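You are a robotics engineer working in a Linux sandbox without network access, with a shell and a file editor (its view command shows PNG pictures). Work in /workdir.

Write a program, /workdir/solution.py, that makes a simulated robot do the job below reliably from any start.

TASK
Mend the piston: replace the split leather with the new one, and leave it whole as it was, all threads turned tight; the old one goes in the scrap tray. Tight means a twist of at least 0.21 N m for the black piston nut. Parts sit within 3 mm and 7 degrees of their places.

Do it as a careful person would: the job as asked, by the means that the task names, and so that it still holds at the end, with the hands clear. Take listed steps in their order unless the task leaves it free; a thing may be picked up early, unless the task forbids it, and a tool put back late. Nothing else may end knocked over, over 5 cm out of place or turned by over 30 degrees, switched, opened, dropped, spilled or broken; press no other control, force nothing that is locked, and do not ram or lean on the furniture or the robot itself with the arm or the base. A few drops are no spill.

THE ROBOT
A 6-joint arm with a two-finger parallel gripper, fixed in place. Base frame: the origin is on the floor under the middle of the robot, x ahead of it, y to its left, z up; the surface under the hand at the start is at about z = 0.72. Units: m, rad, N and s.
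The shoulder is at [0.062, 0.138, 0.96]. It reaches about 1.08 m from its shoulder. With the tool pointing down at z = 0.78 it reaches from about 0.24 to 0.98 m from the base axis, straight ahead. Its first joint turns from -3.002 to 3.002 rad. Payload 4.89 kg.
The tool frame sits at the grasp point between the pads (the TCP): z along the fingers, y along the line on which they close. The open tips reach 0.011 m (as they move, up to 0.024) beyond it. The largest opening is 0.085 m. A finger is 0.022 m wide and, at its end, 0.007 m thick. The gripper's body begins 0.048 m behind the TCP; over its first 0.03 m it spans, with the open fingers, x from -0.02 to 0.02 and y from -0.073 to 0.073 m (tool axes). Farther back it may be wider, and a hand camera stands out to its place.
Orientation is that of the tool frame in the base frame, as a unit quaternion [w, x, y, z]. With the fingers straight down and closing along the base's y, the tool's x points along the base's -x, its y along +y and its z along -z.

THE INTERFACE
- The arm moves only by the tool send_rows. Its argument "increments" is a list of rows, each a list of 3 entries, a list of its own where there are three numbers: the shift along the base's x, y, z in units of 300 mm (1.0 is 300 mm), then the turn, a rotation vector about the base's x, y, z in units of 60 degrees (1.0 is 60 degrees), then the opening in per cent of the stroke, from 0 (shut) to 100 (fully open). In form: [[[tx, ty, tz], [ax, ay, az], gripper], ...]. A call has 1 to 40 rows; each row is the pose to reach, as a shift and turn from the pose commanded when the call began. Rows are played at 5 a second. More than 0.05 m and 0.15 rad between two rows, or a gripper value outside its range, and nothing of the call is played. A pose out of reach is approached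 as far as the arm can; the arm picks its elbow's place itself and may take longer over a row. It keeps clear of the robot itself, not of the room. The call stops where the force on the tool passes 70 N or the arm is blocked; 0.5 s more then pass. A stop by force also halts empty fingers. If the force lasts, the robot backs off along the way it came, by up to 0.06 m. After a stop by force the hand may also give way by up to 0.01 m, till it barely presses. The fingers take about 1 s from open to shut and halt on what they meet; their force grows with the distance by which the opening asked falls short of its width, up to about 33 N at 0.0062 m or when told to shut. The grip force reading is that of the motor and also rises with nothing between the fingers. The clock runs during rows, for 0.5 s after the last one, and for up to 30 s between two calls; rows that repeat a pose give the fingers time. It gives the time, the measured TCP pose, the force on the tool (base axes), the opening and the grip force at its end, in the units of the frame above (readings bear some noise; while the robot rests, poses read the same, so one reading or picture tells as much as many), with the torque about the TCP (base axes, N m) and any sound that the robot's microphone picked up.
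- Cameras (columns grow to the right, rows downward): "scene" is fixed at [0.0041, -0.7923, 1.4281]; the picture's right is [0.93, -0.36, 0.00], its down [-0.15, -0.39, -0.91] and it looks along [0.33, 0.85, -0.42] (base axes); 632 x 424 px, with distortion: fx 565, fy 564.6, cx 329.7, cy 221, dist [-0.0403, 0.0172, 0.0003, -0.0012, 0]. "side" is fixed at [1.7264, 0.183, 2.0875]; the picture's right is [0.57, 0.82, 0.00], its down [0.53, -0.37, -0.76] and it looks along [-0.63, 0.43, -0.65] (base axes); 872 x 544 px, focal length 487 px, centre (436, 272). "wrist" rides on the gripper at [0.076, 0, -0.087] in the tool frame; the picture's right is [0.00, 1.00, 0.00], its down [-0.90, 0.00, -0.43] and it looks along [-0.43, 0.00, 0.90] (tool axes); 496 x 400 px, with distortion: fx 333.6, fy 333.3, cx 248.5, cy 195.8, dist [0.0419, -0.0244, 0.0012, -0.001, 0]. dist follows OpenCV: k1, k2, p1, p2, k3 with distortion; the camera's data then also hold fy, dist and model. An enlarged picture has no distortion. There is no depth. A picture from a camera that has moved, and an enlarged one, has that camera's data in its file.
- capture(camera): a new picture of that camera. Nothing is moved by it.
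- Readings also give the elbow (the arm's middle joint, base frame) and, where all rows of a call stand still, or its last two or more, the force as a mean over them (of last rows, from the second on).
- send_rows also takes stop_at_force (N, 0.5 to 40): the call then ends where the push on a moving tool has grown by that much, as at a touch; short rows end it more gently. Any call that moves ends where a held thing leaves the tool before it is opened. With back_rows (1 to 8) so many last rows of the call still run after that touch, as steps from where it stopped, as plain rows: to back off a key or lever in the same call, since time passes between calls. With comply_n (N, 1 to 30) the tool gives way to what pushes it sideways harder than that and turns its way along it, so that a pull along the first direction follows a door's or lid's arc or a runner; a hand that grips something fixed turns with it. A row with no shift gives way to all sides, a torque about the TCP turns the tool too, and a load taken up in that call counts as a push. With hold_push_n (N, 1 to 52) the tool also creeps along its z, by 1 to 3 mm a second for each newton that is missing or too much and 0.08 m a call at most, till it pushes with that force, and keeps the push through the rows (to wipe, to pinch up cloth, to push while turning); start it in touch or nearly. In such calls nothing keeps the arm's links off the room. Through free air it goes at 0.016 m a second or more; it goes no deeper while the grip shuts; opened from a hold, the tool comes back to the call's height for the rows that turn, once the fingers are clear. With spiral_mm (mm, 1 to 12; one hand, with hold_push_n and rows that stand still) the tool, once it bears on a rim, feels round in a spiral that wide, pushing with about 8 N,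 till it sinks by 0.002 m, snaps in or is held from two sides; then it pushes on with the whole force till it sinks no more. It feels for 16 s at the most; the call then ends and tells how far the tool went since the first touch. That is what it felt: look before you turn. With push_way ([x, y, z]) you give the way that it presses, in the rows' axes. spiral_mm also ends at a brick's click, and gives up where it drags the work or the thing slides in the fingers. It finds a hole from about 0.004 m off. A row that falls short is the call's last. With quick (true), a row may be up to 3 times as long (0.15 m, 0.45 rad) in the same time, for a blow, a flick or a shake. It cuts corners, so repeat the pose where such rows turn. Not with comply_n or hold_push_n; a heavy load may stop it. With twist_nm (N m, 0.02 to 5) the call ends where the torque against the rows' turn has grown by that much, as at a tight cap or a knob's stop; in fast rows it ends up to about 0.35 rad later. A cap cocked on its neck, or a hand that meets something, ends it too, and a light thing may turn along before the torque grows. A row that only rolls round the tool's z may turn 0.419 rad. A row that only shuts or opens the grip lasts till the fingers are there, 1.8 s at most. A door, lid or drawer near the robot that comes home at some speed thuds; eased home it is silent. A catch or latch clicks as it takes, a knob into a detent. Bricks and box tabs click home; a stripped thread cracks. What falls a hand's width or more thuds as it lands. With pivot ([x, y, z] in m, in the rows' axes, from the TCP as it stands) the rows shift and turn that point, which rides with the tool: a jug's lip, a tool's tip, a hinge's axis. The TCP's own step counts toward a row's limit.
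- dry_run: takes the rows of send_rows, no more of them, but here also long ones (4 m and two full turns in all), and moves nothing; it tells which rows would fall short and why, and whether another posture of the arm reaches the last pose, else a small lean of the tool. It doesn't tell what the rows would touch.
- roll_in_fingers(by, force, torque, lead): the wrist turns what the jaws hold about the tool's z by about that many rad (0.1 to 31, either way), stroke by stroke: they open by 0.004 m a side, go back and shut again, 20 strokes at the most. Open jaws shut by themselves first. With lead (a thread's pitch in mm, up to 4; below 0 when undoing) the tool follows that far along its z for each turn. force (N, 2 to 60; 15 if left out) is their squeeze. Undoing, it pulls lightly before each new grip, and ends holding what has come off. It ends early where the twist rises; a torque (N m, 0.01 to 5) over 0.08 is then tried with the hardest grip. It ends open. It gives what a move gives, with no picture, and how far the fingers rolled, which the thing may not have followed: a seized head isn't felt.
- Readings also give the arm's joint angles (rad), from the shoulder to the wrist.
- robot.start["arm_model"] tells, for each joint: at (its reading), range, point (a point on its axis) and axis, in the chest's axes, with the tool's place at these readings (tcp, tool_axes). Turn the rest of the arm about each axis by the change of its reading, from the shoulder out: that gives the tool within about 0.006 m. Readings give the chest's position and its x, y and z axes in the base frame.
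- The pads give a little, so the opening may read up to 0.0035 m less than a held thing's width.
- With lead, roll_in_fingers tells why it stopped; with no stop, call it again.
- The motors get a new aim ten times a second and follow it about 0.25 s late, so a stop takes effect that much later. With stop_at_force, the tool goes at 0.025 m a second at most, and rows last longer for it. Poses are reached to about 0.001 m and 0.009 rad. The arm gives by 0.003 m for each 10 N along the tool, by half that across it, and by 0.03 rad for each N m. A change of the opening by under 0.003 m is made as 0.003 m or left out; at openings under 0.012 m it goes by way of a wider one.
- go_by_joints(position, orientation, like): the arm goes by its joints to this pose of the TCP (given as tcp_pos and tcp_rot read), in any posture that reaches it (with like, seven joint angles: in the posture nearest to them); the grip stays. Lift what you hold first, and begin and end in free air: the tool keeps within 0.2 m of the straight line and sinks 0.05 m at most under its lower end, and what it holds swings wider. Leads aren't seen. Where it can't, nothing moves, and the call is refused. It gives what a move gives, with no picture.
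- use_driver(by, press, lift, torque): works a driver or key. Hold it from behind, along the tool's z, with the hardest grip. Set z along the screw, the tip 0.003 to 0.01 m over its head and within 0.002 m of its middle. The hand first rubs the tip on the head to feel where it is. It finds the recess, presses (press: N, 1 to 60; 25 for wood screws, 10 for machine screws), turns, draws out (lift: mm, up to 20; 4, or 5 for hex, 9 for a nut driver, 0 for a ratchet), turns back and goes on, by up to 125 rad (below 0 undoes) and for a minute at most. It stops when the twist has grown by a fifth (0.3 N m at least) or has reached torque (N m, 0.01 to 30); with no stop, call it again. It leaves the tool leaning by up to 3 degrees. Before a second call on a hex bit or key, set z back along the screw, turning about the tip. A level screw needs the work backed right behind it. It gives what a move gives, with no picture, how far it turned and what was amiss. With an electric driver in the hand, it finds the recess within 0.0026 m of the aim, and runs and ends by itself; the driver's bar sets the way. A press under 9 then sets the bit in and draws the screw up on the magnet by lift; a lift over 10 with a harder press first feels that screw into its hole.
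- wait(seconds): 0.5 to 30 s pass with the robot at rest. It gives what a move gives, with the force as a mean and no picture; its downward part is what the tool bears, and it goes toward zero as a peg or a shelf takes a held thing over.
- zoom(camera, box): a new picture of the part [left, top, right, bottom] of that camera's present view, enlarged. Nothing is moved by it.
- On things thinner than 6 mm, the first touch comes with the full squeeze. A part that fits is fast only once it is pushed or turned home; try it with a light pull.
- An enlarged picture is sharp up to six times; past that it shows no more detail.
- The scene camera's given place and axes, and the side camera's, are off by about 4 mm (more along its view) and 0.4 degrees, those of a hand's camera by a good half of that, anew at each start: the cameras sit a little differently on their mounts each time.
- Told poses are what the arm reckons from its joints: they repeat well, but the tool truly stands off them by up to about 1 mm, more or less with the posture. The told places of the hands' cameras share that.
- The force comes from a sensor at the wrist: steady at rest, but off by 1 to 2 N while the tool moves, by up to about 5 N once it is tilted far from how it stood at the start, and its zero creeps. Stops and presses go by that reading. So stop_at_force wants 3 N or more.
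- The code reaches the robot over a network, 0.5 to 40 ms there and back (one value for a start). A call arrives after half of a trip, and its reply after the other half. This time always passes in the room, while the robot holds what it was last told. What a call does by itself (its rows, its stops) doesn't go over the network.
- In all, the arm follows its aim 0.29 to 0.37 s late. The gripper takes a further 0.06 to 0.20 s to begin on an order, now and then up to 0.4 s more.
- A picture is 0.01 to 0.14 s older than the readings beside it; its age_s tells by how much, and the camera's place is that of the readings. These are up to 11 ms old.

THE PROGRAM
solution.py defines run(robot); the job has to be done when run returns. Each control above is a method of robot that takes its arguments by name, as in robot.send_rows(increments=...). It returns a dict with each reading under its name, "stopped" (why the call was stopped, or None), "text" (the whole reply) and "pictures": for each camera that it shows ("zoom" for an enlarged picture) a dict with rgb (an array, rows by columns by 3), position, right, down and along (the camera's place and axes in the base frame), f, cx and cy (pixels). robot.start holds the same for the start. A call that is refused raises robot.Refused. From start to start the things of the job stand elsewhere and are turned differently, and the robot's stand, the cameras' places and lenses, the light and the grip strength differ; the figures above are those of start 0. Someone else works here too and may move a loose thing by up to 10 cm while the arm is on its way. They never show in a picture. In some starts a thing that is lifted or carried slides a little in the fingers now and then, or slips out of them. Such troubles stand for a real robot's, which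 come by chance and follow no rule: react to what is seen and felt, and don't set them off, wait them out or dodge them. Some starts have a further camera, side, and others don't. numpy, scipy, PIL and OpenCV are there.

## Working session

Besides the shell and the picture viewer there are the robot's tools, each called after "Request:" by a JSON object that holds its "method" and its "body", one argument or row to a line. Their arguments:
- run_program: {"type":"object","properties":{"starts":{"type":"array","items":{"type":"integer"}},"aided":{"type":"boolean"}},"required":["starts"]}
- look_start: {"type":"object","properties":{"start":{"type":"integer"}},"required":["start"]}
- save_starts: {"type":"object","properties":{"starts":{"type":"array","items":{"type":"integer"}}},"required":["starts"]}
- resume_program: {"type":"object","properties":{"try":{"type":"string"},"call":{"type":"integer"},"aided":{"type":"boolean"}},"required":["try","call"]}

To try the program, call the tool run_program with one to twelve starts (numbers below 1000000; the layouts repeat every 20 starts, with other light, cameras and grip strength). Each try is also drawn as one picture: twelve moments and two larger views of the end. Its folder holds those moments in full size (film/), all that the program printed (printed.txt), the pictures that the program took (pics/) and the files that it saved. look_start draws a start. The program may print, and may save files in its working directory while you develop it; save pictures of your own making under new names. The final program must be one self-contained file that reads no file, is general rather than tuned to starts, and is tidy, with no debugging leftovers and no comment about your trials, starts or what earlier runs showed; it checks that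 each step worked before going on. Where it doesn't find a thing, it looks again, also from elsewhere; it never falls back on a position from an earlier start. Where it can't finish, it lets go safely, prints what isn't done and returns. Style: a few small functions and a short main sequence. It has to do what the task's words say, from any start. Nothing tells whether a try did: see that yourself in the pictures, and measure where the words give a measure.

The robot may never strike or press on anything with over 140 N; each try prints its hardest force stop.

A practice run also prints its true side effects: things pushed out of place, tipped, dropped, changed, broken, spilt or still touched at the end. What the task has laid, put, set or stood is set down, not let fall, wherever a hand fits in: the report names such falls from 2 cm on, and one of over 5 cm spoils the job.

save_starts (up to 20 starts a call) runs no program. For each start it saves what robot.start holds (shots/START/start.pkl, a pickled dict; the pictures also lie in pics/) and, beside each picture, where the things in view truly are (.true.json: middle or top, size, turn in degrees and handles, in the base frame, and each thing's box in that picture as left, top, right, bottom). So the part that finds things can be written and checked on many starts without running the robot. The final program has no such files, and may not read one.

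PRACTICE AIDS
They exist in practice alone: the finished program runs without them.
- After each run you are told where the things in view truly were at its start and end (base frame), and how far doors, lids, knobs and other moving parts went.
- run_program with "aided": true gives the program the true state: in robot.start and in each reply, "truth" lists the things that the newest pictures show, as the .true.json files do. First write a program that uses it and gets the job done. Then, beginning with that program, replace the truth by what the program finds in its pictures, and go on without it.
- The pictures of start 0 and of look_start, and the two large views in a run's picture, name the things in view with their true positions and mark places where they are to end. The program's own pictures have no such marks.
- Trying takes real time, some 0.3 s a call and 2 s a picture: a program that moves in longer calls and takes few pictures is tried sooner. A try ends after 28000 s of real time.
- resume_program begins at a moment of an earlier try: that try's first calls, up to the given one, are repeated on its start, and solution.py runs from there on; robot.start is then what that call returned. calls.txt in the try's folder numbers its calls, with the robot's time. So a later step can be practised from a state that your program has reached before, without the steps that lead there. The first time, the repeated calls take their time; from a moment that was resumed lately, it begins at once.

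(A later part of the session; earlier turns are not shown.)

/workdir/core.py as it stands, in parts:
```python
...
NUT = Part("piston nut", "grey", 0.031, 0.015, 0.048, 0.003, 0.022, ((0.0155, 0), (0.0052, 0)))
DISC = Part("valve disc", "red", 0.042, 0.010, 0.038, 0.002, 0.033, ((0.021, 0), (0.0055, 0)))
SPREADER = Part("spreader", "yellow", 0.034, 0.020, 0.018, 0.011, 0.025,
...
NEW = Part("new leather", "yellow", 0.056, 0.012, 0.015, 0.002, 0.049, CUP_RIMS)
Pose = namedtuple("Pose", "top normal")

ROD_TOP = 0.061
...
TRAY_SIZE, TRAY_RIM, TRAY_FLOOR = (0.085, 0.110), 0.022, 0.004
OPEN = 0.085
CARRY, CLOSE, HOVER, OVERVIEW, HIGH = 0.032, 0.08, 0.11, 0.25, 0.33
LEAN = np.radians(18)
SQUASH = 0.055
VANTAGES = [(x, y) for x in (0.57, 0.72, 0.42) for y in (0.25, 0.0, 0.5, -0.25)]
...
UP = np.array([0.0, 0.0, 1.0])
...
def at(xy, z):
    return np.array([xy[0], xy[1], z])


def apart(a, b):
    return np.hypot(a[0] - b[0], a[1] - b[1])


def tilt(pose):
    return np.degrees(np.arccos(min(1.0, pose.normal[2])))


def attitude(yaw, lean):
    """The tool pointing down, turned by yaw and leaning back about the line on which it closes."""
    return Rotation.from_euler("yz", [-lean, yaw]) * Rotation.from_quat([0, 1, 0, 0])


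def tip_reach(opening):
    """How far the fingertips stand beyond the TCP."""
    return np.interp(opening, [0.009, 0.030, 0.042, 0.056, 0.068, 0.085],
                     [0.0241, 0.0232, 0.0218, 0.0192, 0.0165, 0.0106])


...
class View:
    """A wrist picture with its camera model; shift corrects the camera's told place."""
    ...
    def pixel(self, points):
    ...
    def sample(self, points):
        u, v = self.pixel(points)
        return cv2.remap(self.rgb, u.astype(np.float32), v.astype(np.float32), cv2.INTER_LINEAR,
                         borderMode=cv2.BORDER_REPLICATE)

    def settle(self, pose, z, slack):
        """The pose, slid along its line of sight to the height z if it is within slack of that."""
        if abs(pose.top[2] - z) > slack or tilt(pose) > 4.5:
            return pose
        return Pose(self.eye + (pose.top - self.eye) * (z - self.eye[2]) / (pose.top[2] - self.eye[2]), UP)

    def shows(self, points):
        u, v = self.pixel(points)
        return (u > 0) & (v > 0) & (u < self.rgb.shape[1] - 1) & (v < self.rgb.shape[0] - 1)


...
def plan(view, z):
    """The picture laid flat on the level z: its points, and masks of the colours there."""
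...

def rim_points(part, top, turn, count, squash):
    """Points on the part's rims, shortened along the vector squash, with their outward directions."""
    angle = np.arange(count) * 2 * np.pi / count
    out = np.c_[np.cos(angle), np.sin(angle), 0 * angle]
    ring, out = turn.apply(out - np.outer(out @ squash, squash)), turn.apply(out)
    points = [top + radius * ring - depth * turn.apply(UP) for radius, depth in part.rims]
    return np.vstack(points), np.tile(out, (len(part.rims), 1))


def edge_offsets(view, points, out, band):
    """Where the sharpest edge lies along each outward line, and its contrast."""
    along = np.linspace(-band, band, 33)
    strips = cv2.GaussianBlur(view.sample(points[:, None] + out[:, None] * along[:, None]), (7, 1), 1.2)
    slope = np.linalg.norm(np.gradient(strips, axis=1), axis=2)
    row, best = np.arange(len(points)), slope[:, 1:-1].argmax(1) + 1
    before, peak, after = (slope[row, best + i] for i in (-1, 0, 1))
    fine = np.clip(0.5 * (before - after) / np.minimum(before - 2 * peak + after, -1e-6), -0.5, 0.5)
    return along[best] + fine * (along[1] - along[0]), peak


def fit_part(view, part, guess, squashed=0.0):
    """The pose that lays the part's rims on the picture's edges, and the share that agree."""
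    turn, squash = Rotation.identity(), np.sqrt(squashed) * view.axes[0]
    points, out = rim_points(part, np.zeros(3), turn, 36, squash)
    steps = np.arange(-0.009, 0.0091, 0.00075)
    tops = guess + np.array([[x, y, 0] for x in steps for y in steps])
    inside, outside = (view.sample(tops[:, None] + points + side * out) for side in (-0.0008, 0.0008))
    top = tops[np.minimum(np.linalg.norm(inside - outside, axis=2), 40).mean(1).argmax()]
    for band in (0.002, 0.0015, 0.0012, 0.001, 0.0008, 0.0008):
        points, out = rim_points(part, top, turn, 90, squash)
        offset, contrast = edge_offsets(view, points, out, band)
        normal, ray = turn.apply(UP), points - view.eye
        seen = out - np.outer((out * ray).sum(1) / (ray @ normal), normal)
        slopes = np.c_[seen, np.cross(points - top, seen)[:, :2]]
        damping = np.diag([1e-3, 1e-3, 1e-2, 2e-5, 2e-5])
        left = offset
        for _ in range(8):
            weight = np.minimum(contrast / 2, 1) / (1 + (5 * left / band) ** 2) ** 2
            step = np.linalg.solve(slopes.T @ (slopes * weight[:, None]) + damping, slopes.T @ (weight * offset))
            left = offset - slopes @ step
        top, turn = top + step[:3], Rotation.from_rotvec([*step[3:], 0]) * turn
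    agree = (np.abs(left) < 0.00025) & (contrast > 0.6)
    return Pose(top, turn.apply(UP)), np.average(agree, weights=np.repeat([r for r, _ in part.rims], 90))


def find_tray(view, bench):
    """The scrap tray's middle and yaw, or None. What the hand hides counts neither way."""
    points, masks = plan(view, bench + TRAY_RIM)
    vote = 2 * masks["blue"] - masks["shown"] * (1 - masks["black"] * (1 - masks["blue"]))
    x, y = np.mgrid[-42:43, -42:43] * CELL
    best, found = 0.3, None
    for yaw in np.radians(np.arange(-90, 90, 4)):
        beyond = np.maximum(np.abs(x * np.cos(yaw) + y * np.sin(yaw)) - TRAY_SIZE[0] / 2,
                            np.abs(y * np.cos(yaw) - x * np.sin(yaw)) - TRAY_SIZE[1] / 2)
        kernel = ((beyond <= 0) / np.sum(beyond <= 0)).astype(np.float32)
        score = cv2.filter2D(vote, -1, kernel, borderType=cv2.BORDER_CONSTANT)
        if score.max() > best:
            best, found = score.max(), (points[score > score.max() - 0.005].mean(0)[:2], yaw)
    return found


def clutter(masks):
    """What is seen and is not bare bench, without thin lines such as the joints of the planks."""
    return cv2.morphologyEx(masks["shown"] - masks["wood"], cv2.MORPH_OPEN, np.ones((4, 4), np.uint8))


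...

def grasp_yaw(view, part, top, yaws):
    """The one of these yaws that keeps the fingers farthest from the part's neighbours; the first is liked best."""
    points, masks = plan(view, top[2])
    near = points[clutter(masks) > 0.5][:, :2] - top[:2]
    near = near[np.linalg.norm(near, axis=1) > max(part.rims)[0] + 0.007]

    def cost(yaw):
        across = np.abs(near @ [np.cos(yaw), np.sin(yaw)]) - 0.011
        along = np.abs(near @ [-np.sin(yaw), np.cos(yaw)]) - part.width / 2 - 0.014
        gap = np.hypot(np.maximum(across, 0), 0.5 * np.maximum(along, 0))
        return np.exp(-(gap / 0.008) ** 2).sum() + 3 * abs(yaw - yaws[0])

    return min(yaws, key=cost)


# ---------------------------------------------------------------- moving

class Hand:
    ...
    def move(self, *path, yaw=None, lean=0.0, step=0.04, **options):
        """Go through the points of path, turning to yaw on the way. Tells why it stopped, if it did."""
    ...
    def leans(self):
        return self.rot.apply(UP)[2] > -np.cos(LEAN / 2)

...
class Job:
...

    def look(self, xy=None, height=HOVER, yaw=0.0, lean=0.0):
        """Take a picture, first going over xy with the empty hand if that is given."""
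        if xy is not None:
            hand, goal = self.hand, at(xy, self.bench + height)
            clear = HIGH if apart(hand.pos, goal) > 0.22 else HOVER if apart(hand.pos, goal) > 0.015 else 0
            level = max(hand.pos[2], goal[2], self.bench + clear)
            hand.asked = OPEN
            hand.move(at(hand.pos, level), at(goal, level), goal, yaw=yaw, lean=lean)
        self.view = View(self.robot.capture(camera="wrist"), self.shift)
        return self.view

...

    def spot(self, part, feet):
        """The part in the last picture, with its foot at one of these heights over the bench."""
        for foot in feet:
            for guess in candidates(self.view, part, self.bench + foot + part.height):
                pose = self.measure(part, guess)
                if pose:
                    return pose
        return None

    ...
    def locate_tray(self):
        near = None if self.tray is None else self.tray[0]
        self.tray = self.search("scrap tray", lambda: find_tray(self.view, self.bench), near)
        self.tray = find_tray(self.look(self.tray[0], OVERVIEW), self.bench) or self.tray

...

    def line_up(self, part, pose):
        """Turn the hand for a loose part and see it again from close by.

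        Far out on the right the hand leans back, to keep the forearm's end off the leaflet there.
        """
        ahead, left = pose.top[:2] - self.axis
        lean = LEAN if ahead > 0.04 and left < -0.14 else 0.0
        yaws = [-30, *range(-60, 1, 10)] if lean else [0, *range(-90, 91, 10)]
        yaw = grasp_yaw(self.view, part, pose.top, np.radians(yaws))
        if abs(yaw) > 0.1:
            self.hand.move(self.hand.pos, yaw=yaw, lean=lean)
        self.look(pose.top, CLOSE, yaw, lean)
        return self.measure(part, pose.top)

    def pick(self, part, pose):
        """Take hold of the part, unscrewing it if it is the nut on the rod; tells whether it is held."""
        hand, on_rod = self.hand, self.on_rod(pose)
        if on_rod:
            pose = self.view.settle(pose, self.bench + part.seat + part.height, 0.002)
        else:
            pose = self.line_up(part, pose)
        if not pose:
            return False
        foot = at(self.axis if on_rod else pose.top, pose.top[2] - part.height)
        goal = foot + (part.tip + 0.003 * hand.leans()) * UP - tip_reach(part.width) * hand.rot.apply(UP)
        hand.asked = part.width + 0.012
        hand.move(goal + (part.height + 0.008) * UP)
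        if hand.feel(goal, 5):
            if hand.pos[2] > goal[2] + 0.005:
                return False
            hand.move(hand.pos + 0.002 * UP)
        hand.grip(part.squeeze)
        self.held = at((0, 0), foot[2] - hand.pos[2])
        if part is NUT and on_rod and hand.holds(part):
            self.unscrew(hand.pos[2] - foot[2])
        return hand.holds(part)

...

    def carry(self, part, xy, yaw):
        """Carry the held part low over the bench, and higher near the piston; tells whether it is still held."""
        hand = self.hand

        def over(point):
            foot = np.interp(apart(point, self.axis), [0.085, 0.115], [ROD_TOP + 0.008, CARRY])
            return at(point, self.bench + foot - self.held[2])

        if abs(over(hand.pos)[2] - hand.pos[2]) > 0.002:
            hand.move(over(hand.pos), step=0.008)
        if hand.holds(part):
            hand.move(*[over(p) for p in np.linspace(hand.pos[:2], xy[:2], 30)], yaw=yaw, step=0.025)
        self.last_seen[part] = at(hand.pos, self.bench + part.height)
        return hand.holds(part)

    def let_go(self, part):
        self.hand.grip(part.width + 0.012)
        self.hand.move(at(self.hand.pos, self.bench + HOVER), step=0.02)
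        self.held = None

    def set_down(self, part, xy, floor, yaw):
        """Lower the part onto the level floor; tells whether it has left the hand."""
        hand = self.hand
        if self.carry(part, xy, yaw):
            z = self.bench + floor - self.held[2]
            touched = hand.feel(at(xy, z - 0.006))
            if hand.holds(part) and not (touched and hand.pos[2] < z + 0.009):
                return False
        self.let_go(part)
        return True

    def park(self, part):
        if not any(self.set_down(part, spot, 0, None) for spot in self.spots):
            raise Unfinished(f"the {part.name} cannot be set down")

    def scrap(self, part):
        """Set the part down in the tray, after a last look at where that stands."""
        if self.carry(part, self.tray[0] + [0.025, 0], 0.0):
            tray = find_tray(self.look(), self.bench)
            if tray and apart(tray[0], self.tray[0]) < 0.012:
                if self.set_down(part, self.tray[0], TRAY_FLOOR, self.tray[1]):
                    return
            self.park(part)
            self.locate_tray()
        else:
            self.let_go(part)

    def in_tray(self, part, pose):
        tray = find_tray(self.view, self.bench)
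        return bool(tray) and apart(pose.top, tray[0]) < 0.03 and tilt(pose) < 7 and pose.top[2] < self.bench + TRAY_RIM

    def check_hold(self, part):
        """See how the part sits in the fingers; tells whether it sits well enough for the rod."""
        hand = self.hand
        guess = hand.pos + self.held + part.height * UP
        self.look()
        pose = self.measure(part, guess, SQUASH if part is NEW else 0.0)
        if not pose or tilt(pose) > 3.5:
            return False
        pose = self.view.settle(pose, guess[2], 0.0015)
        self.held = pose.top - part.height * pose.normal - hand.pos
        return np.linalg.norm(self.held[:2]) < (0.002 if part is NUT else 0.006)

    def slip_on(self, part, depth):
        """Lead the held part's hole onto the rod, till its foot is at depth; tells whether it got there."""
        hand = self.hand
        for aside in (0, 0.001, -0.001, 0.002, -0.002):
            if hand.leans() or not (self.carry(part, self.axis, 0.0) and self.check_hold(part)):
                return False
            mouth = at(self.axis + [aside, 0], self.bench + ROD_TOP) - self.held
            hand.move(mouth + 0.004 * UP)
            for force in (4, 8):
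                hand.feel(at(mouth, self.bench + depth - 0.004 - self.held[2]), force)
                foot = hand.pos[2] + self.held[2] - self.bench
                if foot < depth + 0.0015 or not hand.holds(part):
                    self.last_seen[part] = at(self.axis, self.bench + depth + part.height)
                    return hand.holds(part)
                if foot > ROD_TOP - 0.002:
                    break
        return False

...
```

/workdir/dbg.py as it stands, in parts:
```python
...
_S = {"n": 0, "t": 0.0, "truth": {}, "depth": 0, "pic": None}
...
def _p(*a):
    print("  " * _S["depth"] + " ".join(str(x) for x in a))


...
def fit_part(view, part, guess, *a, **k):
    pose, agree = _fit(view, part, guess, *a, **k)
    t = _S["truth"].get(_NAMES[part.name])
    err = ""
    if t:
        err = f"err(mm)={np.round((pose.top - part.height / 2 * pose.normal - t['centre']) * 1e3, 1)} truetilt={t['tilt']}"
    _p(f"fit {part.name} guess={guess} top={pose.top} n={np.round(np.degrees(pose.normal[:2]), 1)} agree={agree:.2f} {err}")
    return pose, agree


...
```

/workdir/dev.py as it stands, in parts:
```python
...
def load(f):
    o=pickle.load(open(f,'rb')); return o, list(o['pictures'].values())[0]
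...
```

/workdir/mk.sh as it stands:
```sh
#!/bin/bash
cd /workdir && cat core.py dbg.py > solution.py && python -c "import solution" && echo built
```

```bash
cd /workdir && for r in runs/012_start*; do echo $r; grep -A5 ">check_hold" $r/printed.txt | grep "fit" | awk '!/valve/ || c++<2' | sed 's/guess=.*top/top/' | cut -c1-150; done; grep -n "" runs/012_start8/printed.txt | sed -n '/>bring valve disc mount/,$p' | grep -v "capture\|zoom" | grep "send_rows4 \|fit\|stop_at\|slip_on" | cut -c1-200 | tail -32
```

```text
runs/012_start0
        fit new leather top=[0.7795 0.3692 0.8004] n=[0.5 0.1] agree=0.89 err(mm)=[-0.6 -0.8 -0.6] truetilt=0
        fit spreader top=[0.7802 0.3694 0.8082] n=[0.1 0.3] agree=0.79 err(mm)=[ 0.2 -0.6 -0.8] truetilt=0
        fit valve disc top=[0.7859 0.3699 0.7907] n=[-4.8  0.2] agree=0.67 err(mm)=[ 6.4 -0.1 -8.3] truetilt=0
        fit valve disc top=[0.7854 0.3698 0.7905] n=[-4.9  0.1] agree=0.69 err(mm)=[ 5.8 -0.2 -8.5] truetilt=0
runs/012_start10
        fit new leather top=[0.6806 0.3695 0.8001] n=[-0.1  0. ] agree=0.89 err(mm)=[ 0.6 -0.5 -0.9] truetilt=0
        fit spreader top=[0.6812 0.3692 0.8085] n=[-0.  -0.1] agree=0.74 err(mm)=[ 0.2 -0.8 -0.5] truetilt=0
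        fit valve disc top=[0.684  0.3693 0.7944] n=[-3.2 -1.6] agree=0.68 err(mm)=[ 4.3 -0.6 -5.6] truetilt=1
        fit valve disc top=[0.6869 0.3687 0.7899] n=[-5.5 -0. ] agree=0.65 err(mm)=[ 7.4 -0.3 -9.1] truetilt=0
runs/012_start11
        fit new leather top=[0.7803 0.32   0.8014] n=[ 0.1 -0.1] agree=0.88 err(mm)=[ 0.3 -0.  -0.6] truetilt=0
        fit spreader top=[0.7802 0.3198 0.8088] n=[ 0.2 -0.1] agree=0.73 err(mm)=[ 0.2 -0.2 -0.2] truetilt=0
        fit spreader top=[0.7814 0.3205 0.8089] n=[ 0.4 -0.1] agree=0.74 err(mm)=[ 0.4  0.5 -0.1] truetilt=0
        fit valve disc top=[0.7842 0.3205 0.7932] n=[-3.7 -0.9] agree=0.60 err(mm)=[ 4.5  0.6 -5.8] truetilt=0
        fit valve disc top=[0.7841 0.32   0.793 ] n=[-3.9  0.5] agree=0.63 err(mm)=[ 4.4 -0.1 -6. ] truetilt=0
runs/012_start12
        fit new leather top=[0.6291 0.3692 0.8018] n=[0.5 0. ] agree=0.90 err(mm)=[-0.9 -0.8  0.8] truetilt=0
        fit spreader top=[0.6308 0.3697 0.8094] n=[-0.2  0.2] agree=0.78 err(mm)=[-0.2 -0.3 -0.6] truetilt=0
        fit valve disc top=[0.6356 0.3697 0.7914] n=[-5.   0.1] agree=0.72 err(mm)=[ 6.  -0.3 -7.6] truetilt=0
        fit valve disc top=[0.6368 0.3697 0.7903] n=[-5.4  0.3] agree=0.69 err(mm)=[ 6.3 -0.4 -8.7] truetilt=0
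runs/012_start17
runs/012_start18
        fit new leather top=[0.7306 0.2694 0.8   ] n=[-0.4  0.2] agree=0.90 err(mm)=[ 1.7 -0.6 -1. ] truetilt=0
        fit spreader top=[0.7307 0.2701 0.8089] n=[-0.5  0.2] agree=0.74 err(mm)=[ 0.8  0.1 -0.1] truetilt=0
        fit valve disc top=[0.7349 0.2695 0.7924] n=[-4.2  0.2] agree=0.71 err(mm)=[ 6.2 -0.5 -6.6] truetilt=0
        fit valve disc top=[0.7351 0.2696 0.7924] n=[-4.7  0. ] agree=0.73 err(mm)=[ 6.5 -0.4 -6.6] truetilt=0
runs/012_start4
        fit new leather top=[0.6803 0.2703 0.7993] n=[-0.8 -0.1] agree=0.90 err(mm)=[ 0.4  0.3 -1.6] truetilt=0
        fit spreader top=[0.6801 0.27   0.809 ] n=[-0. -0.] agree=0.76 err(mm)=[-0.9  0.  -0. ] truetilt=0
        fit valve disc top=[0.6871 0.27   0.7903] n=[-5.5 -0.4] agree=0.65 err(mm)=[ 6.6 -0.  -8.6] truetilt=0
        fit valve disc top=[0.6857 0.2698 0.7901] n=[-5.4 -0.1] agree=0.65 err(mm)=[ 6.2 -0.2 -8.9] truetilt=0
runs/012_start8
        fit new leather top=[0.6298 0.3197 0.8008] n=[-0.1 -0.3] agree=0.89 err(mm)=[-0.2 -0.2 -0.2] truetilt=0
        fit new leather top=[0.6309 0.3204 0.8009] n=[ 0.1 -0.2] agree=0.88 err(mm)=[-0.2  0.4 -0.1] truetilt=0
        fit spreader top=[0.6304 0.3198 0.8089] n=[-0.2 -0.1] agree=0.72 err(mm)=[ 0.4 -0.1 -0.1] truetilt=0
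        fit valve disc top=[0.6332 0.3202 0.7943] n=[-3.  -0.2] agree=0.70 err(mm)=[ 3.5  0.2 -4.7] truetilt=0
        fit valve disc top=[0.6331 0.3203 0.7984] n=[-3.4  0.3] agree=0.75 err(mm)=[ 4.4  0.2 -5.6] truetilt=0
        fit piston nut top=[0.6293 0.3196 0.8039] n=[-0.   0.3] agree=0.84 err(mm)=[-0.7 -0.5  0.4] truetilt=0
396:    fit valve disc guess=[0.4701 0.3949 0.7297] top=[0.4717 0.3953 0.7295] n=[ 0.  -0.1] agree=0.99 err(mm)=[ 0.7  0.3 -0.5] truetilt=0
400:    fit valve disc guess=[0.4716 0.3953 0.7297] top=[0.4716 0.3952 0.7297] n=[ 0.1 -0. ] agree=0.99 err(mm)=[ 0.6  0.2 -0.3] truetilt=0
407:      fit valve disc guess=[0.4716 0.3952 0.7297] top=[0.4715 0.3952 0.7297] n=[-0.  -0.1] agree=0.98 err(mm)=[ 0.5  0.2 -0.3] truetilt=0
410:    #223 send_rows8 {'stop_at_force': 5} t=459 p=[0.4712, 0.395, 0.7436] yaw=0.00 lean=[-0.004 -0.004] F=[-0.1, -0.2, 0.8] Mz=0.0 op=0.0544 gf=0.1 
411:    #224 send_rows4  t=461 p=[0.4712, 0.395, 0.7439] yaw=0.00 lean=[-0.004 -0.004] F=[0.0, -0.5, 1.0] Mz=-0.01 op=0.0368 gf=15.7 mean force: [-0.15, -0.37, 0.92]
414:    >slip_on valve disc 0.038 
420:        fit valve disc guess=[0.6303 0.3197 0.7993] top=[0.6335 0.3194 0.7947] n=[-3.   0.6] agree=0.68 err(mm)=[ 3.7  0.4 -4.3] truetilt=0
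423:      #230 send_rows12 {'stop_at_force': 4} t=468 p=[0.6269, 0.3205, 0.805] yaw=0.01 lean=[-0.004 -0.004] F=[0.1, -0.2, 0.9] Mz=-0.01 op=0.0368 gf=16.2 stopped in row 6: the force on the tool chan
424:      #231 send_rows9 {'stop_at_force': 8} t=469 p=[0.627, 0.3205, 0.805] yaw=0.01 lean=[-0.004 -0.004] F=[0.5, -0.1, 1.0] Mz=0.0 op=0.0368 gf=15.9 stopped in row 3: the force on the tool changed 
430:        fit valve disc guess=[0.6337 0.3191 0.7992] top=[0.6337 0.3195 0.7989] n=[-3.1  0.2] agree=0.72 err(mm)=[ 3.9  0.5 -5.1] truetilt=0
433:      #237 send_rows12 {'stop_at_force': 4} t=474 p=[0.6279, 0.3203, 0.8049] yaw=0.00 lean=[-0.004 -0.004] F=[-0.1, -0.3, 0.6] Mz=-0.01 op=0.0368 gf=16.0 stopped in row 6: the force on the tool ch
434:      #238 send_rows9 {'stop_at_force': 8} t=476 p=[0.6279, 0.3203, 0.8049] yaw=0.00 lean=[-0.004 -0.004] F=[0.5, -0.1, 0.4] Mz=-0.02 op=0.0368 gf=16.0 stopped in row 3: the force on the tool chan
440:        fit valve disc guess=[0.6336 0.3206 0.799 ] top=[0.6336 0.3202 0.7989] n=[-3.1  0.2] agree=0.70 err(mm)=[ 3.9  0.2 -5.1] truetilt=0
443:      #244 send_rows12 {'stop_at_force': 4} t=481 p=[0.6254, 0.3206, 0.8047] yaw=0.00 lean=[-0.004 -0.004] F=[0.4, 0.0, 0.5] Mz=0.02 op=0.0368 gf=15.7 stopped in row 6: the force on the tool chang
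444:      #245 send_rows9 {'stop_at_force': 8} t=482 p=[0.6254, 0.3206, 0.8046] yaw=0.00 lean=[-0.004 -0.004] F=[0.3, -0.4, 0.8] Mz=0.03 op=0.0368 gf=15.5 stopped in row 3: the force on the tool chang
450:        fit valve disc guess=[0.6338 0.3192 0.7987] top=[0.6337 0.3195 0.7986] n=[-3.1 -0.2] agree=0.76 err(mm)=[ 3.  -0.5 -5.4] truetilt=0
453:      #251 send_rows12 {'stop_at_force': 4} t=488 p=[0.6292, 0.3201, 0.7825] yaw=0.01 lean=[-0.004 -0.004] F=[0.2, -0.3, 0.0] Mz=0.02 op=0.0388 gf=19.6 
454:    <slip_on True
456:      #252 send_rows4  t=490 p=[0.6292, 0.3201, 0.7825] yaw=0.01 lean=[-0.004 -0.004] F=[0.2, 0.0, 0.6] Mz=0.04 op=0.0544 gf=0.1 mean force: [0.14, -0.22, 0.48]
457:      #253 send_rows4  t=492 p=[0.6285, 0.3203, 0.8297] yaw=0.01 lean=[-0.004 -0.004] F=[-0.1, -0.2, 0.0] Mz=-0.03 op=0.0544 gf=0.0 
462:    fit valve disc guess=[0.6303 0.32   0.7677] top=[0.6295 0.3202 0.7674] n=[-0.  -0.1] agree=0.86 err(mm)=[ 0.5  0.2 -0.6] truetilt=0
473:    fit piston nut guess=[0.5108 0.3216 0.7347] top=[0.5091 0.3214 0.7385] n=[3.1 0.4] agree=0.88 err(mm)=[-1.3  0.3  4. ] truetilt=0
481:      fit piston nut guess=[0.5107 0.3214 0.7347] top=[0.5094 0.3216 0.7372] n=[ 2.2 -0.4] agree=0.86 err(mm)=[-0.9  0.6  2.7] truetilt=0
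484:    #267 send_rows9 {'stop_at_force': 5} t=504 p=[0.5109, 0.3211, 0.746] yaw=-0.18 lean=[-0.002  0.002] F=[-0.2, -0.3, 0.6] Mz=0.01 op=0.0432 gf=0.0 
485:    #268 send_rows4  t=506 p=[0.5109, 0.3212, 0.7461] yaw=-0.18 lean=[-0.002  0.002] F=[0.2, -0.4, 0.7] Mz=0.01 op=0.0308 gf=30.1 mean force: [0.07, -0.18, 0.74]
488:    >slip_on piston nut 0.056999999999999995 
494:        fit piston nut guess=[0.6301 0.3197 0.8035] top=[0.6293 0.3196 0.8039] n=[-0.   0.3] agree=0.84 err(mm)=[-0.7 -0.5  0.4] truetilt=0
497:      #274 send_rows6 {'stop_at_force': 4} t=512 p=[0.6308, 0.32, 0.803] yaw=-0.00 lean=[ 0.002 -0.002] F=[0.0, 0.1, 0.9] Mz=-0.02 op=0.0308 gf=30.2 stopped in row 5: the force on the tool changed
498:    <slip_on True
501:      #276 send_rows4  t=582 p=[0.6296, 0.3198, 0.7992] yaw=-0.00 lean=[ 0.002 -0.   ] F=[-0.5, -0.4, -0.1] Mz=0.02 op=0.0456 gf=0.0 
506:      #280 send_rows4  t=691 p=[0.6296, 0.3202, 0.794] yaw=0.25 lean=[0.008 0.001] F=[-0.2, -0.3, -0.3] Mz=-0.03 op=0.0432 gf=0.1 mean force: [-0.39, -0.31, -0.29]
512:    fit piston nut guess=[0.6303 0.32   0.7827] top=[0.6294 0.32   0.7837] n=[ 1.3 -0.1] agree=0.83 err(mm)=[-0.8 -0.   1.2] truetilt=0
```

```bash
cd /workdir && grep -c leant runs/012_start*/printed.txt; grep leant runs/012_start{4,11,18}/printed.txt | cut -c1-220; python - <<'EOF'
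s=open('core.py').read()
def rep(a,b):
    global s
    assert s.count(a)==1,(s.count(a),a)
    s=s.replace(a,b)
def between(a,b,new):
    global s
    i=s.index(a); j=s.index(b,i); s=s[:i]+new+s[j:]
rep('CARRY, CLOSE, HOVER, OVERVIEW, HIGH = 0.032, 0.08, 0.11, 0.25, 0.33\nLEAN = np.radians(18)\nSQUASH = 0.055',
    'CARRY, CLOSE, HOVER, TURNING, OVERVIEW, HIGH = 0.032, 0.08, 0.11, 0.16, 0.25, 0.33\n'
    'NEIGHBOUR = np.array([-0.025, -0.34])  # from the piston to the corner of the next workplace, where things stand tall')
rep('Pose = namedtuple("Pose", "top normal")','Pose = namedtuple("Pose", "top normal squash")')
rep('0.002, 0.033, ((0.021','0.002, 0.035, ((0.021')
rep('''        return Pose(self.eye + (pose.top - self.eye) * (z - self.eye[2]) / (pose.top[2] - self.eye[2]), UP)''',
'''        sight = pose.top - self.eye
        return pose._replace(top=self.eye + sight * (z - self.eye[2]) / sight[2], normal=UP)''')
between('def rim_points','def edge_offsets','''def rim_points(part, top, turn, count):
    """Points on the part's rims, with their outward directions."""
    angle = np.arange(count) * 2 * np.pi / count
    out = turn.apply(np.c_[np.cos(angle), np.sin(angle), 0 * angle])
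    points = [top + radius * out - depth * turn.apply(UP) for radius, depth in part.rims]
    return np.vstack(points), np.tile(out, (len(part.rims), 1))


''')
between('def fit_part','def find_tray','''def fit_part(view, part, guess, squash=0.0):
    """The pose that lays the part's rims on the picture's edges, and the share of them that agree.

    squash is the share by which the grip narrows the part. If it is None, it is fitted
    instead of the part's height and tilt.
    """
    damping = np.diag([1e-3, 1e-3, *([1e4, 1e2, 1e2, 1e-6] if squash is None else [1e-2, 2e-5, 2e-5, 1e2])])
    turn, squash, across = Rotation.identity(), 0.04 if squash is None else squash, view.axes[0]
    points, out = rim_points(part, np.zeros(3), turn, 36)
    points -= squash * np.outer(points @ across, across)
    steps = np.arange(-0.009, 0.0091, 0.00075)
    tops = guess + np.array([[x, y, 0] for x in steps for y in steps])
    inside, outside = (view.sample(tops[:, None] + points + side * out) for side in (-0.0008, 0.0008))
    top = tops[np.minimum(np.linalg.norm(inside - outside, axis=2), 40).mean(1).argmax()]
    for band in (0.002, 0.0015, 0.0012, 0.001, 0.0008, 0.0008):
        points, out = rim_points(part, top, turn, 90)
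        narrowing = -np.outer((points - top) @ across, across)
        points += squash * narrowing
        offset, contrast = edge_offsets(view, points, out, band)
        normal, ray = turn.apply(UP), points - view.eye
        seen = out - np.outer((out * ray).sum(1) / (ray @ normal), normal)
        slopes = np.c_[seen, np.cross(points - top, seen)[:, :2], (seen * narrowing).sum(1)]
        left = offset
        for _ in range(8):
            weight = np.minimum(contrast / 2, 1) / (1 + (5 * left / band) ** 2) ** 2
            step = np.linalg.solve(slopes.T @ (slopes * weight[:, None]) + damping, slopes.T @ (weight * offset))
            left = offset - slopes @ step
        top, turn, squash = top + step[:3], Rotation.from_rotvec([*step[3:5], 0]) * turn, squash + step[5]
    agree = (np.abs(left) < 0.00025) & (contrast > 0.6)
    return Pose(top, turn.apply(UP), squash), np.average(agree, weights=np.repeat([r for r, _ in part.rims], 90))


''')
between('def grasp_yaw','# ---------------------------------------------------------------- moving','''def crowding(view, part, top):
    """A function of the hand's yaw that tells how near the fingers come to the part's neighbours."""
    points, masks = plan(view, top[2])
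    near = points[clutter(masks) > 0.5][:, :2] - top[:2]
    near = near[np.linalg.norm(near, axis=1) > max(part.rims)[0] + 0.007]

    def cost(yaw):
        across = np.abs(near @ [np.cos(yaw), np.sin(yaw)]) - 0.011
        along = np.abs(near @ [-np.sin(yaw), np.cos(yaw)]) - part.width / 2 - 0.014
        gap = np.hypot(np.maximum(across, 0), 0.5 * np.maximum(along, 0))
        return np.exp(-(gap / 0.008) ** 2).sum() + 3 * abs(yaw)

    return cost


def clearance(xy, yaw, lean, axis):
    """How far hand, camera and forearm stay from the rod and the next workplace, with the fingertips down at xy."""
    x, y, z = attitude(yaw, lean).as_matrix().T
    wrist = at(xy, 0) - 0.262 * z
    heading = np.arctan2(wrist[1], wrist[0] - 0.06) - np.arcsin(0.127 / apart(wrist, (0.06, 0)))
    left = np.array([-np.sin(heading), np.cos(heading), 0])
    back = np.cross(left, z)
    forearm_end = wrist + 0.1 * back / np.linalg.norm(back) - 0.127 * left
    knuckles = [at(xy, 0) - 0.08 * z + side * y for side in (-0.06, 0.06)]
    camera = [at(xy, 0) - 0.107 * z + 0.076 * x + side * y for side in (-0.03, 0, 0.03)]
    corner = axis + NEIGHBOUR
    gaps = [max(corner[0] - p[0], p[1] - corner[1]) - size
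            for points, size in (([forearm_end], 0.065), (knuckles + camera, 0.02)) for p in points]
    return min(gaps + [max(apart(p, axis), p[2] - ROD_TOP + 0.01) - 0.03 for p in camera])


def best_attitude(xy, axis, yaws, cost):
    """The yaw and lean for working at xy: upright if that leaves room, and with the least cost of the yaw."""
    options = [(yaw, lean) for yaw in yaws for lean in np.radians([0, 8, 14, 20, 25, 30])]
    return min(options, key=lambda o: cost(o[0]) + 40 * o[1] + 4000 * max(0, 0.015 - clearance(xy, *o, axis)))


''')
rep('''        return self.rot.apply(UP)[2] > -np.cos(LEAN / 2)''','''        return np.linalg.norm(self.rot.apply(UP)[:2]) > 0.07''')
between('    def look(self','    def spot(self','''    def hover(self, xy, height, yaw, lean):
        """Bring the open hand over xy, at a level that suits the length of the way and the turn."""
        hand, goal = self.hand, at(xy, self.bench + height)
        if height < HIGH and not lean and goal[0] > self.axis[0] + NEIGHBOUR[0] - 0.05:
            goal[1] = max(goal[1], self.axis[1] + NEIGHBOUR[1] + 0.095)
        way, turning = apart(hand.pos, goal), (attitude(yaw, lean) * hand.rot.inv()).magnitude() > 0.1
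        clear = HIGH if way > 0.22 else TURNING if turning else HOVER if way > 0.015 else 0
        level = max(hand.pos[2], goal[2], self.bench + clear)
        if turning:
            hand.move(at(hand.pos, level))
            hand.move(at(goal, level), yaw=yaw, lean=lean)
        hand.asked = OPEN
        hand.move(at(hand.pos, level), at(goal, level), goal, yaw=yaw, lean=lean)

    def look(self, xy=None, height=HOVER, yaw=0.0, lean=0.0):
        """Take a picture, first going over xy with the empty hand if that is given."""
        if xy is not None:
            self.hover(xy, height, yaw, lean)
        self.view = View(self.robot.capture(camera="wrist"), self.shift)
        return self.view

    def measure(self, part, guess, squash=0.0):
        """The part's pose from an enlarged picture around the guess of its top, or None."""
        view = self.view
        if not view.shows(guess):
            return None
        half = view.pic["f"] * (max(part.rims)[0] + 0.010) / ((guess - view.eye) @ view.axes[2])
        box = np.tile(view.pixel(guess), 2) + [-half, -half, half, half]
        box = np.clip(box, 0, np.tile(view.rgb.shape[1::-1], 2))
        close = View(self.robot.zoom(camera="wrist", box=[int(b) for b in box]), self.shift)
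        pose, agree = fit_part(close, part, guess, squash)
        if agree > 0.6 and abs(pose.top[2] - guess[2]) < 0.025 and tilt(pose) < 25:
            return view.settle(pose, self.bench + part.height, 0.0055)
        return None

''')
between('    def line_up','    def pick(self','''    def line_up(self, part, pose):
        """Turn the hand for a loose part and see that again from close by."""
        cost = crowding(self.view, part, pose.top)
        self.look(pose.top, CLOSE, *best_attitude(pose.top, self.axis, np.radians(np.arange(-90, 91, 10)), cost))
        return self.measure(part, pose.top)

''')
rep('''        goal = foot + (part.tip + 0.003 * hand.leans()) * UP - tip_reach(part.width) * hand.rot.apply(UP)''',
'''        x, _, z = hand.rot.as_matrix().T
        goal = foot + (part.tip + 0.009 * abs(x[2])) * UP - tip_reach(part.width) * z''')
rep('''    def carry(self, part, xy, yaw):''','''    def carry(self, part, xy, yaw=None, lean=0.0):''')
rep('''30)], yaw=yaw, step=0.025)''','''30)], yaw=yaw, lean=lean, step=0.025)''')
rep('''    def set_down(self, part, xy, floor, yaw):''','''    def set_down(self, part, xy, floor=0.0):''')
rep('''        if self.carry(part, xy, yaw):
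            z =''','''        if self.carry(part, xy):
            z =''')
rep('self.set_down(part, spot, 0, None) for','self.set_down(part, spot) for')
between('    def scrap','    def in_tray','''    def scrap(self, part):
        """Set the part down in the tray, after a last look at where that stands."""
        middle, yaw = self.tray
        yaws = [y for y in yaw + np.radians([0, -20, 20, -180, 180]) if abs(y) < 2]
        if not self.carry(part, middle, *best_attitude(middle, self.axis, yaws, lambda y: abs(np.sin(y - yaw)))):
            return self.let_go(part)
        tray = find_tray(self.look(), self.bench)
        if not (tray and apart(tray[0], middle) < 0.012 and self.set_down(part, middle, TRAY_FLOOR)):
            self.park(part)
            self.locate_tray()

''')
between('    def check_hold','    def slip_on','''    def in_hand(self, part, squash):
        self.look()
        return self.measure(part, self.hand.pos + self.held + part.height * UP, squash)

    def sits_well(self, part, squash):
        """See how the part sits in the fingers; tells whether that will do for the rod."""
        pose = self.in_hand(part, squash)
        if not pose or tilt(pose) > 3.5:
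            return False
        pose = self.view.settle(pose, self.hand.pos[2] + self.held[2] + part.height, 0.0012)
        self.held = pose.top - part.height * pose.normal - self.hand.pos
        return np.linalg.norm(self.held[:2]) < (0.002 if part is NUT else 0.006)

''')
rep('''        for aside in (0, 0.001, -0.001, 0.002, -0.002):
            if hand.leans() or not (self.carry(part, self.axis, 0.0) and self.check_hold(part)):
''','''        gripped = not hand.leans() and self.in_hand(part, None)
        for aside in (0, 0.001, -0.001, 0.002, -0.002):
            if not (gripped and self.carry(part, self.axis, 0.0) and self.sits_well(part, gripped.squash)):
''')
open('core.py','w').write(s)
s=open('dbg.py').read()
s=s.replace('check_hold','sits_well')
s=s.replace('''    print("  " * _S["depth"] + " ".join(str(x) for x in a))''','''    with open("log.txt", "a") as f:
        f.write("  " * _S["depth"] + " ".join(str(x) for x in a) + "\\n")''')
s=s.replace('agree={agree:.2f} {err}','agree={agree:.2f} sq={pose.squash:.3f} {err}')
open('dbg.py','w').write(s)
EOF
./mk.sh; python - <<'EOF'
import sys; sys.path.insert(0,'/workdir')
import json,glob,numpy as np
from core import *
np.set_printoptions(precision=3,suppress=True)
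for k in range(20):
    T={}
    for f in glob.glob(f'/workdir/shots/{k}/pics/*.true.json'):
        for t in json.load(open(f))['things']: T[t['name']]=t
    P=np.array(T['black piston nut']['centre'][:2]); L=np.array(T['new leather']['centre'][:2]); Y=np.array(T['scrap']['top'][:2]); yaw=np.radians(T['scrap']['yaw']+90)
    a=best_attitude(L,P,np.radians(np.arange(-90,91,10)),lambda y:3*abs(y))
    b=best_attitude(Y,P,[y for y in yaw+np.radians([0,-20,20,-180,180]) if abs(y)<2],lambda y:abs(np.sin(y-yaw)))
    print(k,L-P,np.degrees(a),round(clearance(L,*a,P),3),round(clearance(L,0,0,P),3),'| tray',Y-P,round(np.degrees(yaw)),np.degrees(b),round(clearance(Y,*b,P),3),round(clearance(Y,yaw,0,P),3))
EOF
```

```text
runs/012_start0/printed.txt:0
runs/012_start10/printed.txt:2
runs/012_start11/printed.txt:0
runs/012_start12/printed.txt:0
runs/012_start17/printed.txt:0
runs/012_start18/printed.txt:0
runs/012_start4/printed.txt:0
runs/012_start8/printed.txt:0
built
0 [-0.168 -0.128] [0. 0.] 0.132 0.132 | tray [-0.171 -0.359] -4 [-4.  0.] 0.122 0.122
1 [ 0.058 -0.121] [0. 0.] 0.017 0.017 | tray [-0.208 -0.281] 2 [2. 0.] 0.161 0.161
2 [ 0.077 -0.159] [-50.  14.] 0.018 -0.026 | tray [-0.136 -0.346] 26 [26.  0.] 0.065 0.065
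3 [ 0.029 -0.147] [-60.   8.] 0.016 -0.012 | tray [-0.143 -0.263] -21 [-21.   0.] 0.113 0.113
4 [ 0.109 -0.017] [0. 0.] 0.026 0.026 | tray [ 0.028 -0.228] -33 [-33.   8.] 0.025 -0.002
5 [-0.032 -0.155] [0. 0.] 0.044 0.044 | tray [-0.144 -0.399] 16 [16.  0.] 0.082 0.082
6 [-0.015 -0.148] [0. 0.] 0.016 0.016 | tray [-0.104 -0.377] -12 [-12.   0.] 0.047 0.047
7 [ 0.003 -0.168] [0. 0.] 0.021 0.021 | tray [-0.112 -0.338] -11 [-11.   0.] 0.056 0.056
8 [ 0.035 -0.085] [0. 0.] 0.039 0.039 | tray [-0.104 -0.258] 20 [20.  0.] 0.038 0.038
9 [-0.119 -0.035] [0. 0.] 0.097 0.097 | tray [-0.152 -0.234] 17 [17.  0.] 0.089 0.089
10 [ 0.081 -0.273] [-30.  30.] 0.015 -0.066 | tray [-0.161 -0.325] 5 [5. 0.] 0.111 0.111
11 [ 0.08  -0.244] [ 0. 20.] 0.016 -0.062 | tray [-0.199 -0.255] 15 [15.  0.] 0.138 0.138
12 [0.086 0.034] [0. 0.] 0.026 0.026 | tray [-0.171 -0.299] -19 [-19.   0.] 0.106 0.106
13 [-0.138 -0.079] [0. 0.] 0.132 0.132 | tray [-0.13  -0.379] -19 [-19.   0.] 0.065 0.065
14 [ 0.079 -0.162] [-40.  14.] 0.018 -0.018 | tray [-0.126 -0.337] -32 [-32.   0.] 0.049 0.049
15 [ 0.054 -0.208] [ 0. 20.] 0.032 -0.051 | tray [-0.111 -0.247] -31 [-31.   0.] 0.097 0.097
16 [ 0.    -0.214] [0. 0.] 0.031 0.031 | tray [-0.182 -0.373] -27 [-27.   0.] 0.11 0.11
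17 [0.096 0.04 ] [0. 0.] 0.026 0.026 | tray [ 0.007 -0.226] -34 [-34.   8.] 0.035 0.009
18 [ 0.108 -0.224] [ 0. 25.] 0.018 -0.065 | tray [-0.18  -0.363] 34 [34.  0.] 0.101 0.101
19 [-0.073 -0.102] [0. 0.] 0.075 0.075 | tray [-0.136 -0.291] -21 [-21.   0.] 0.085 0.085
```

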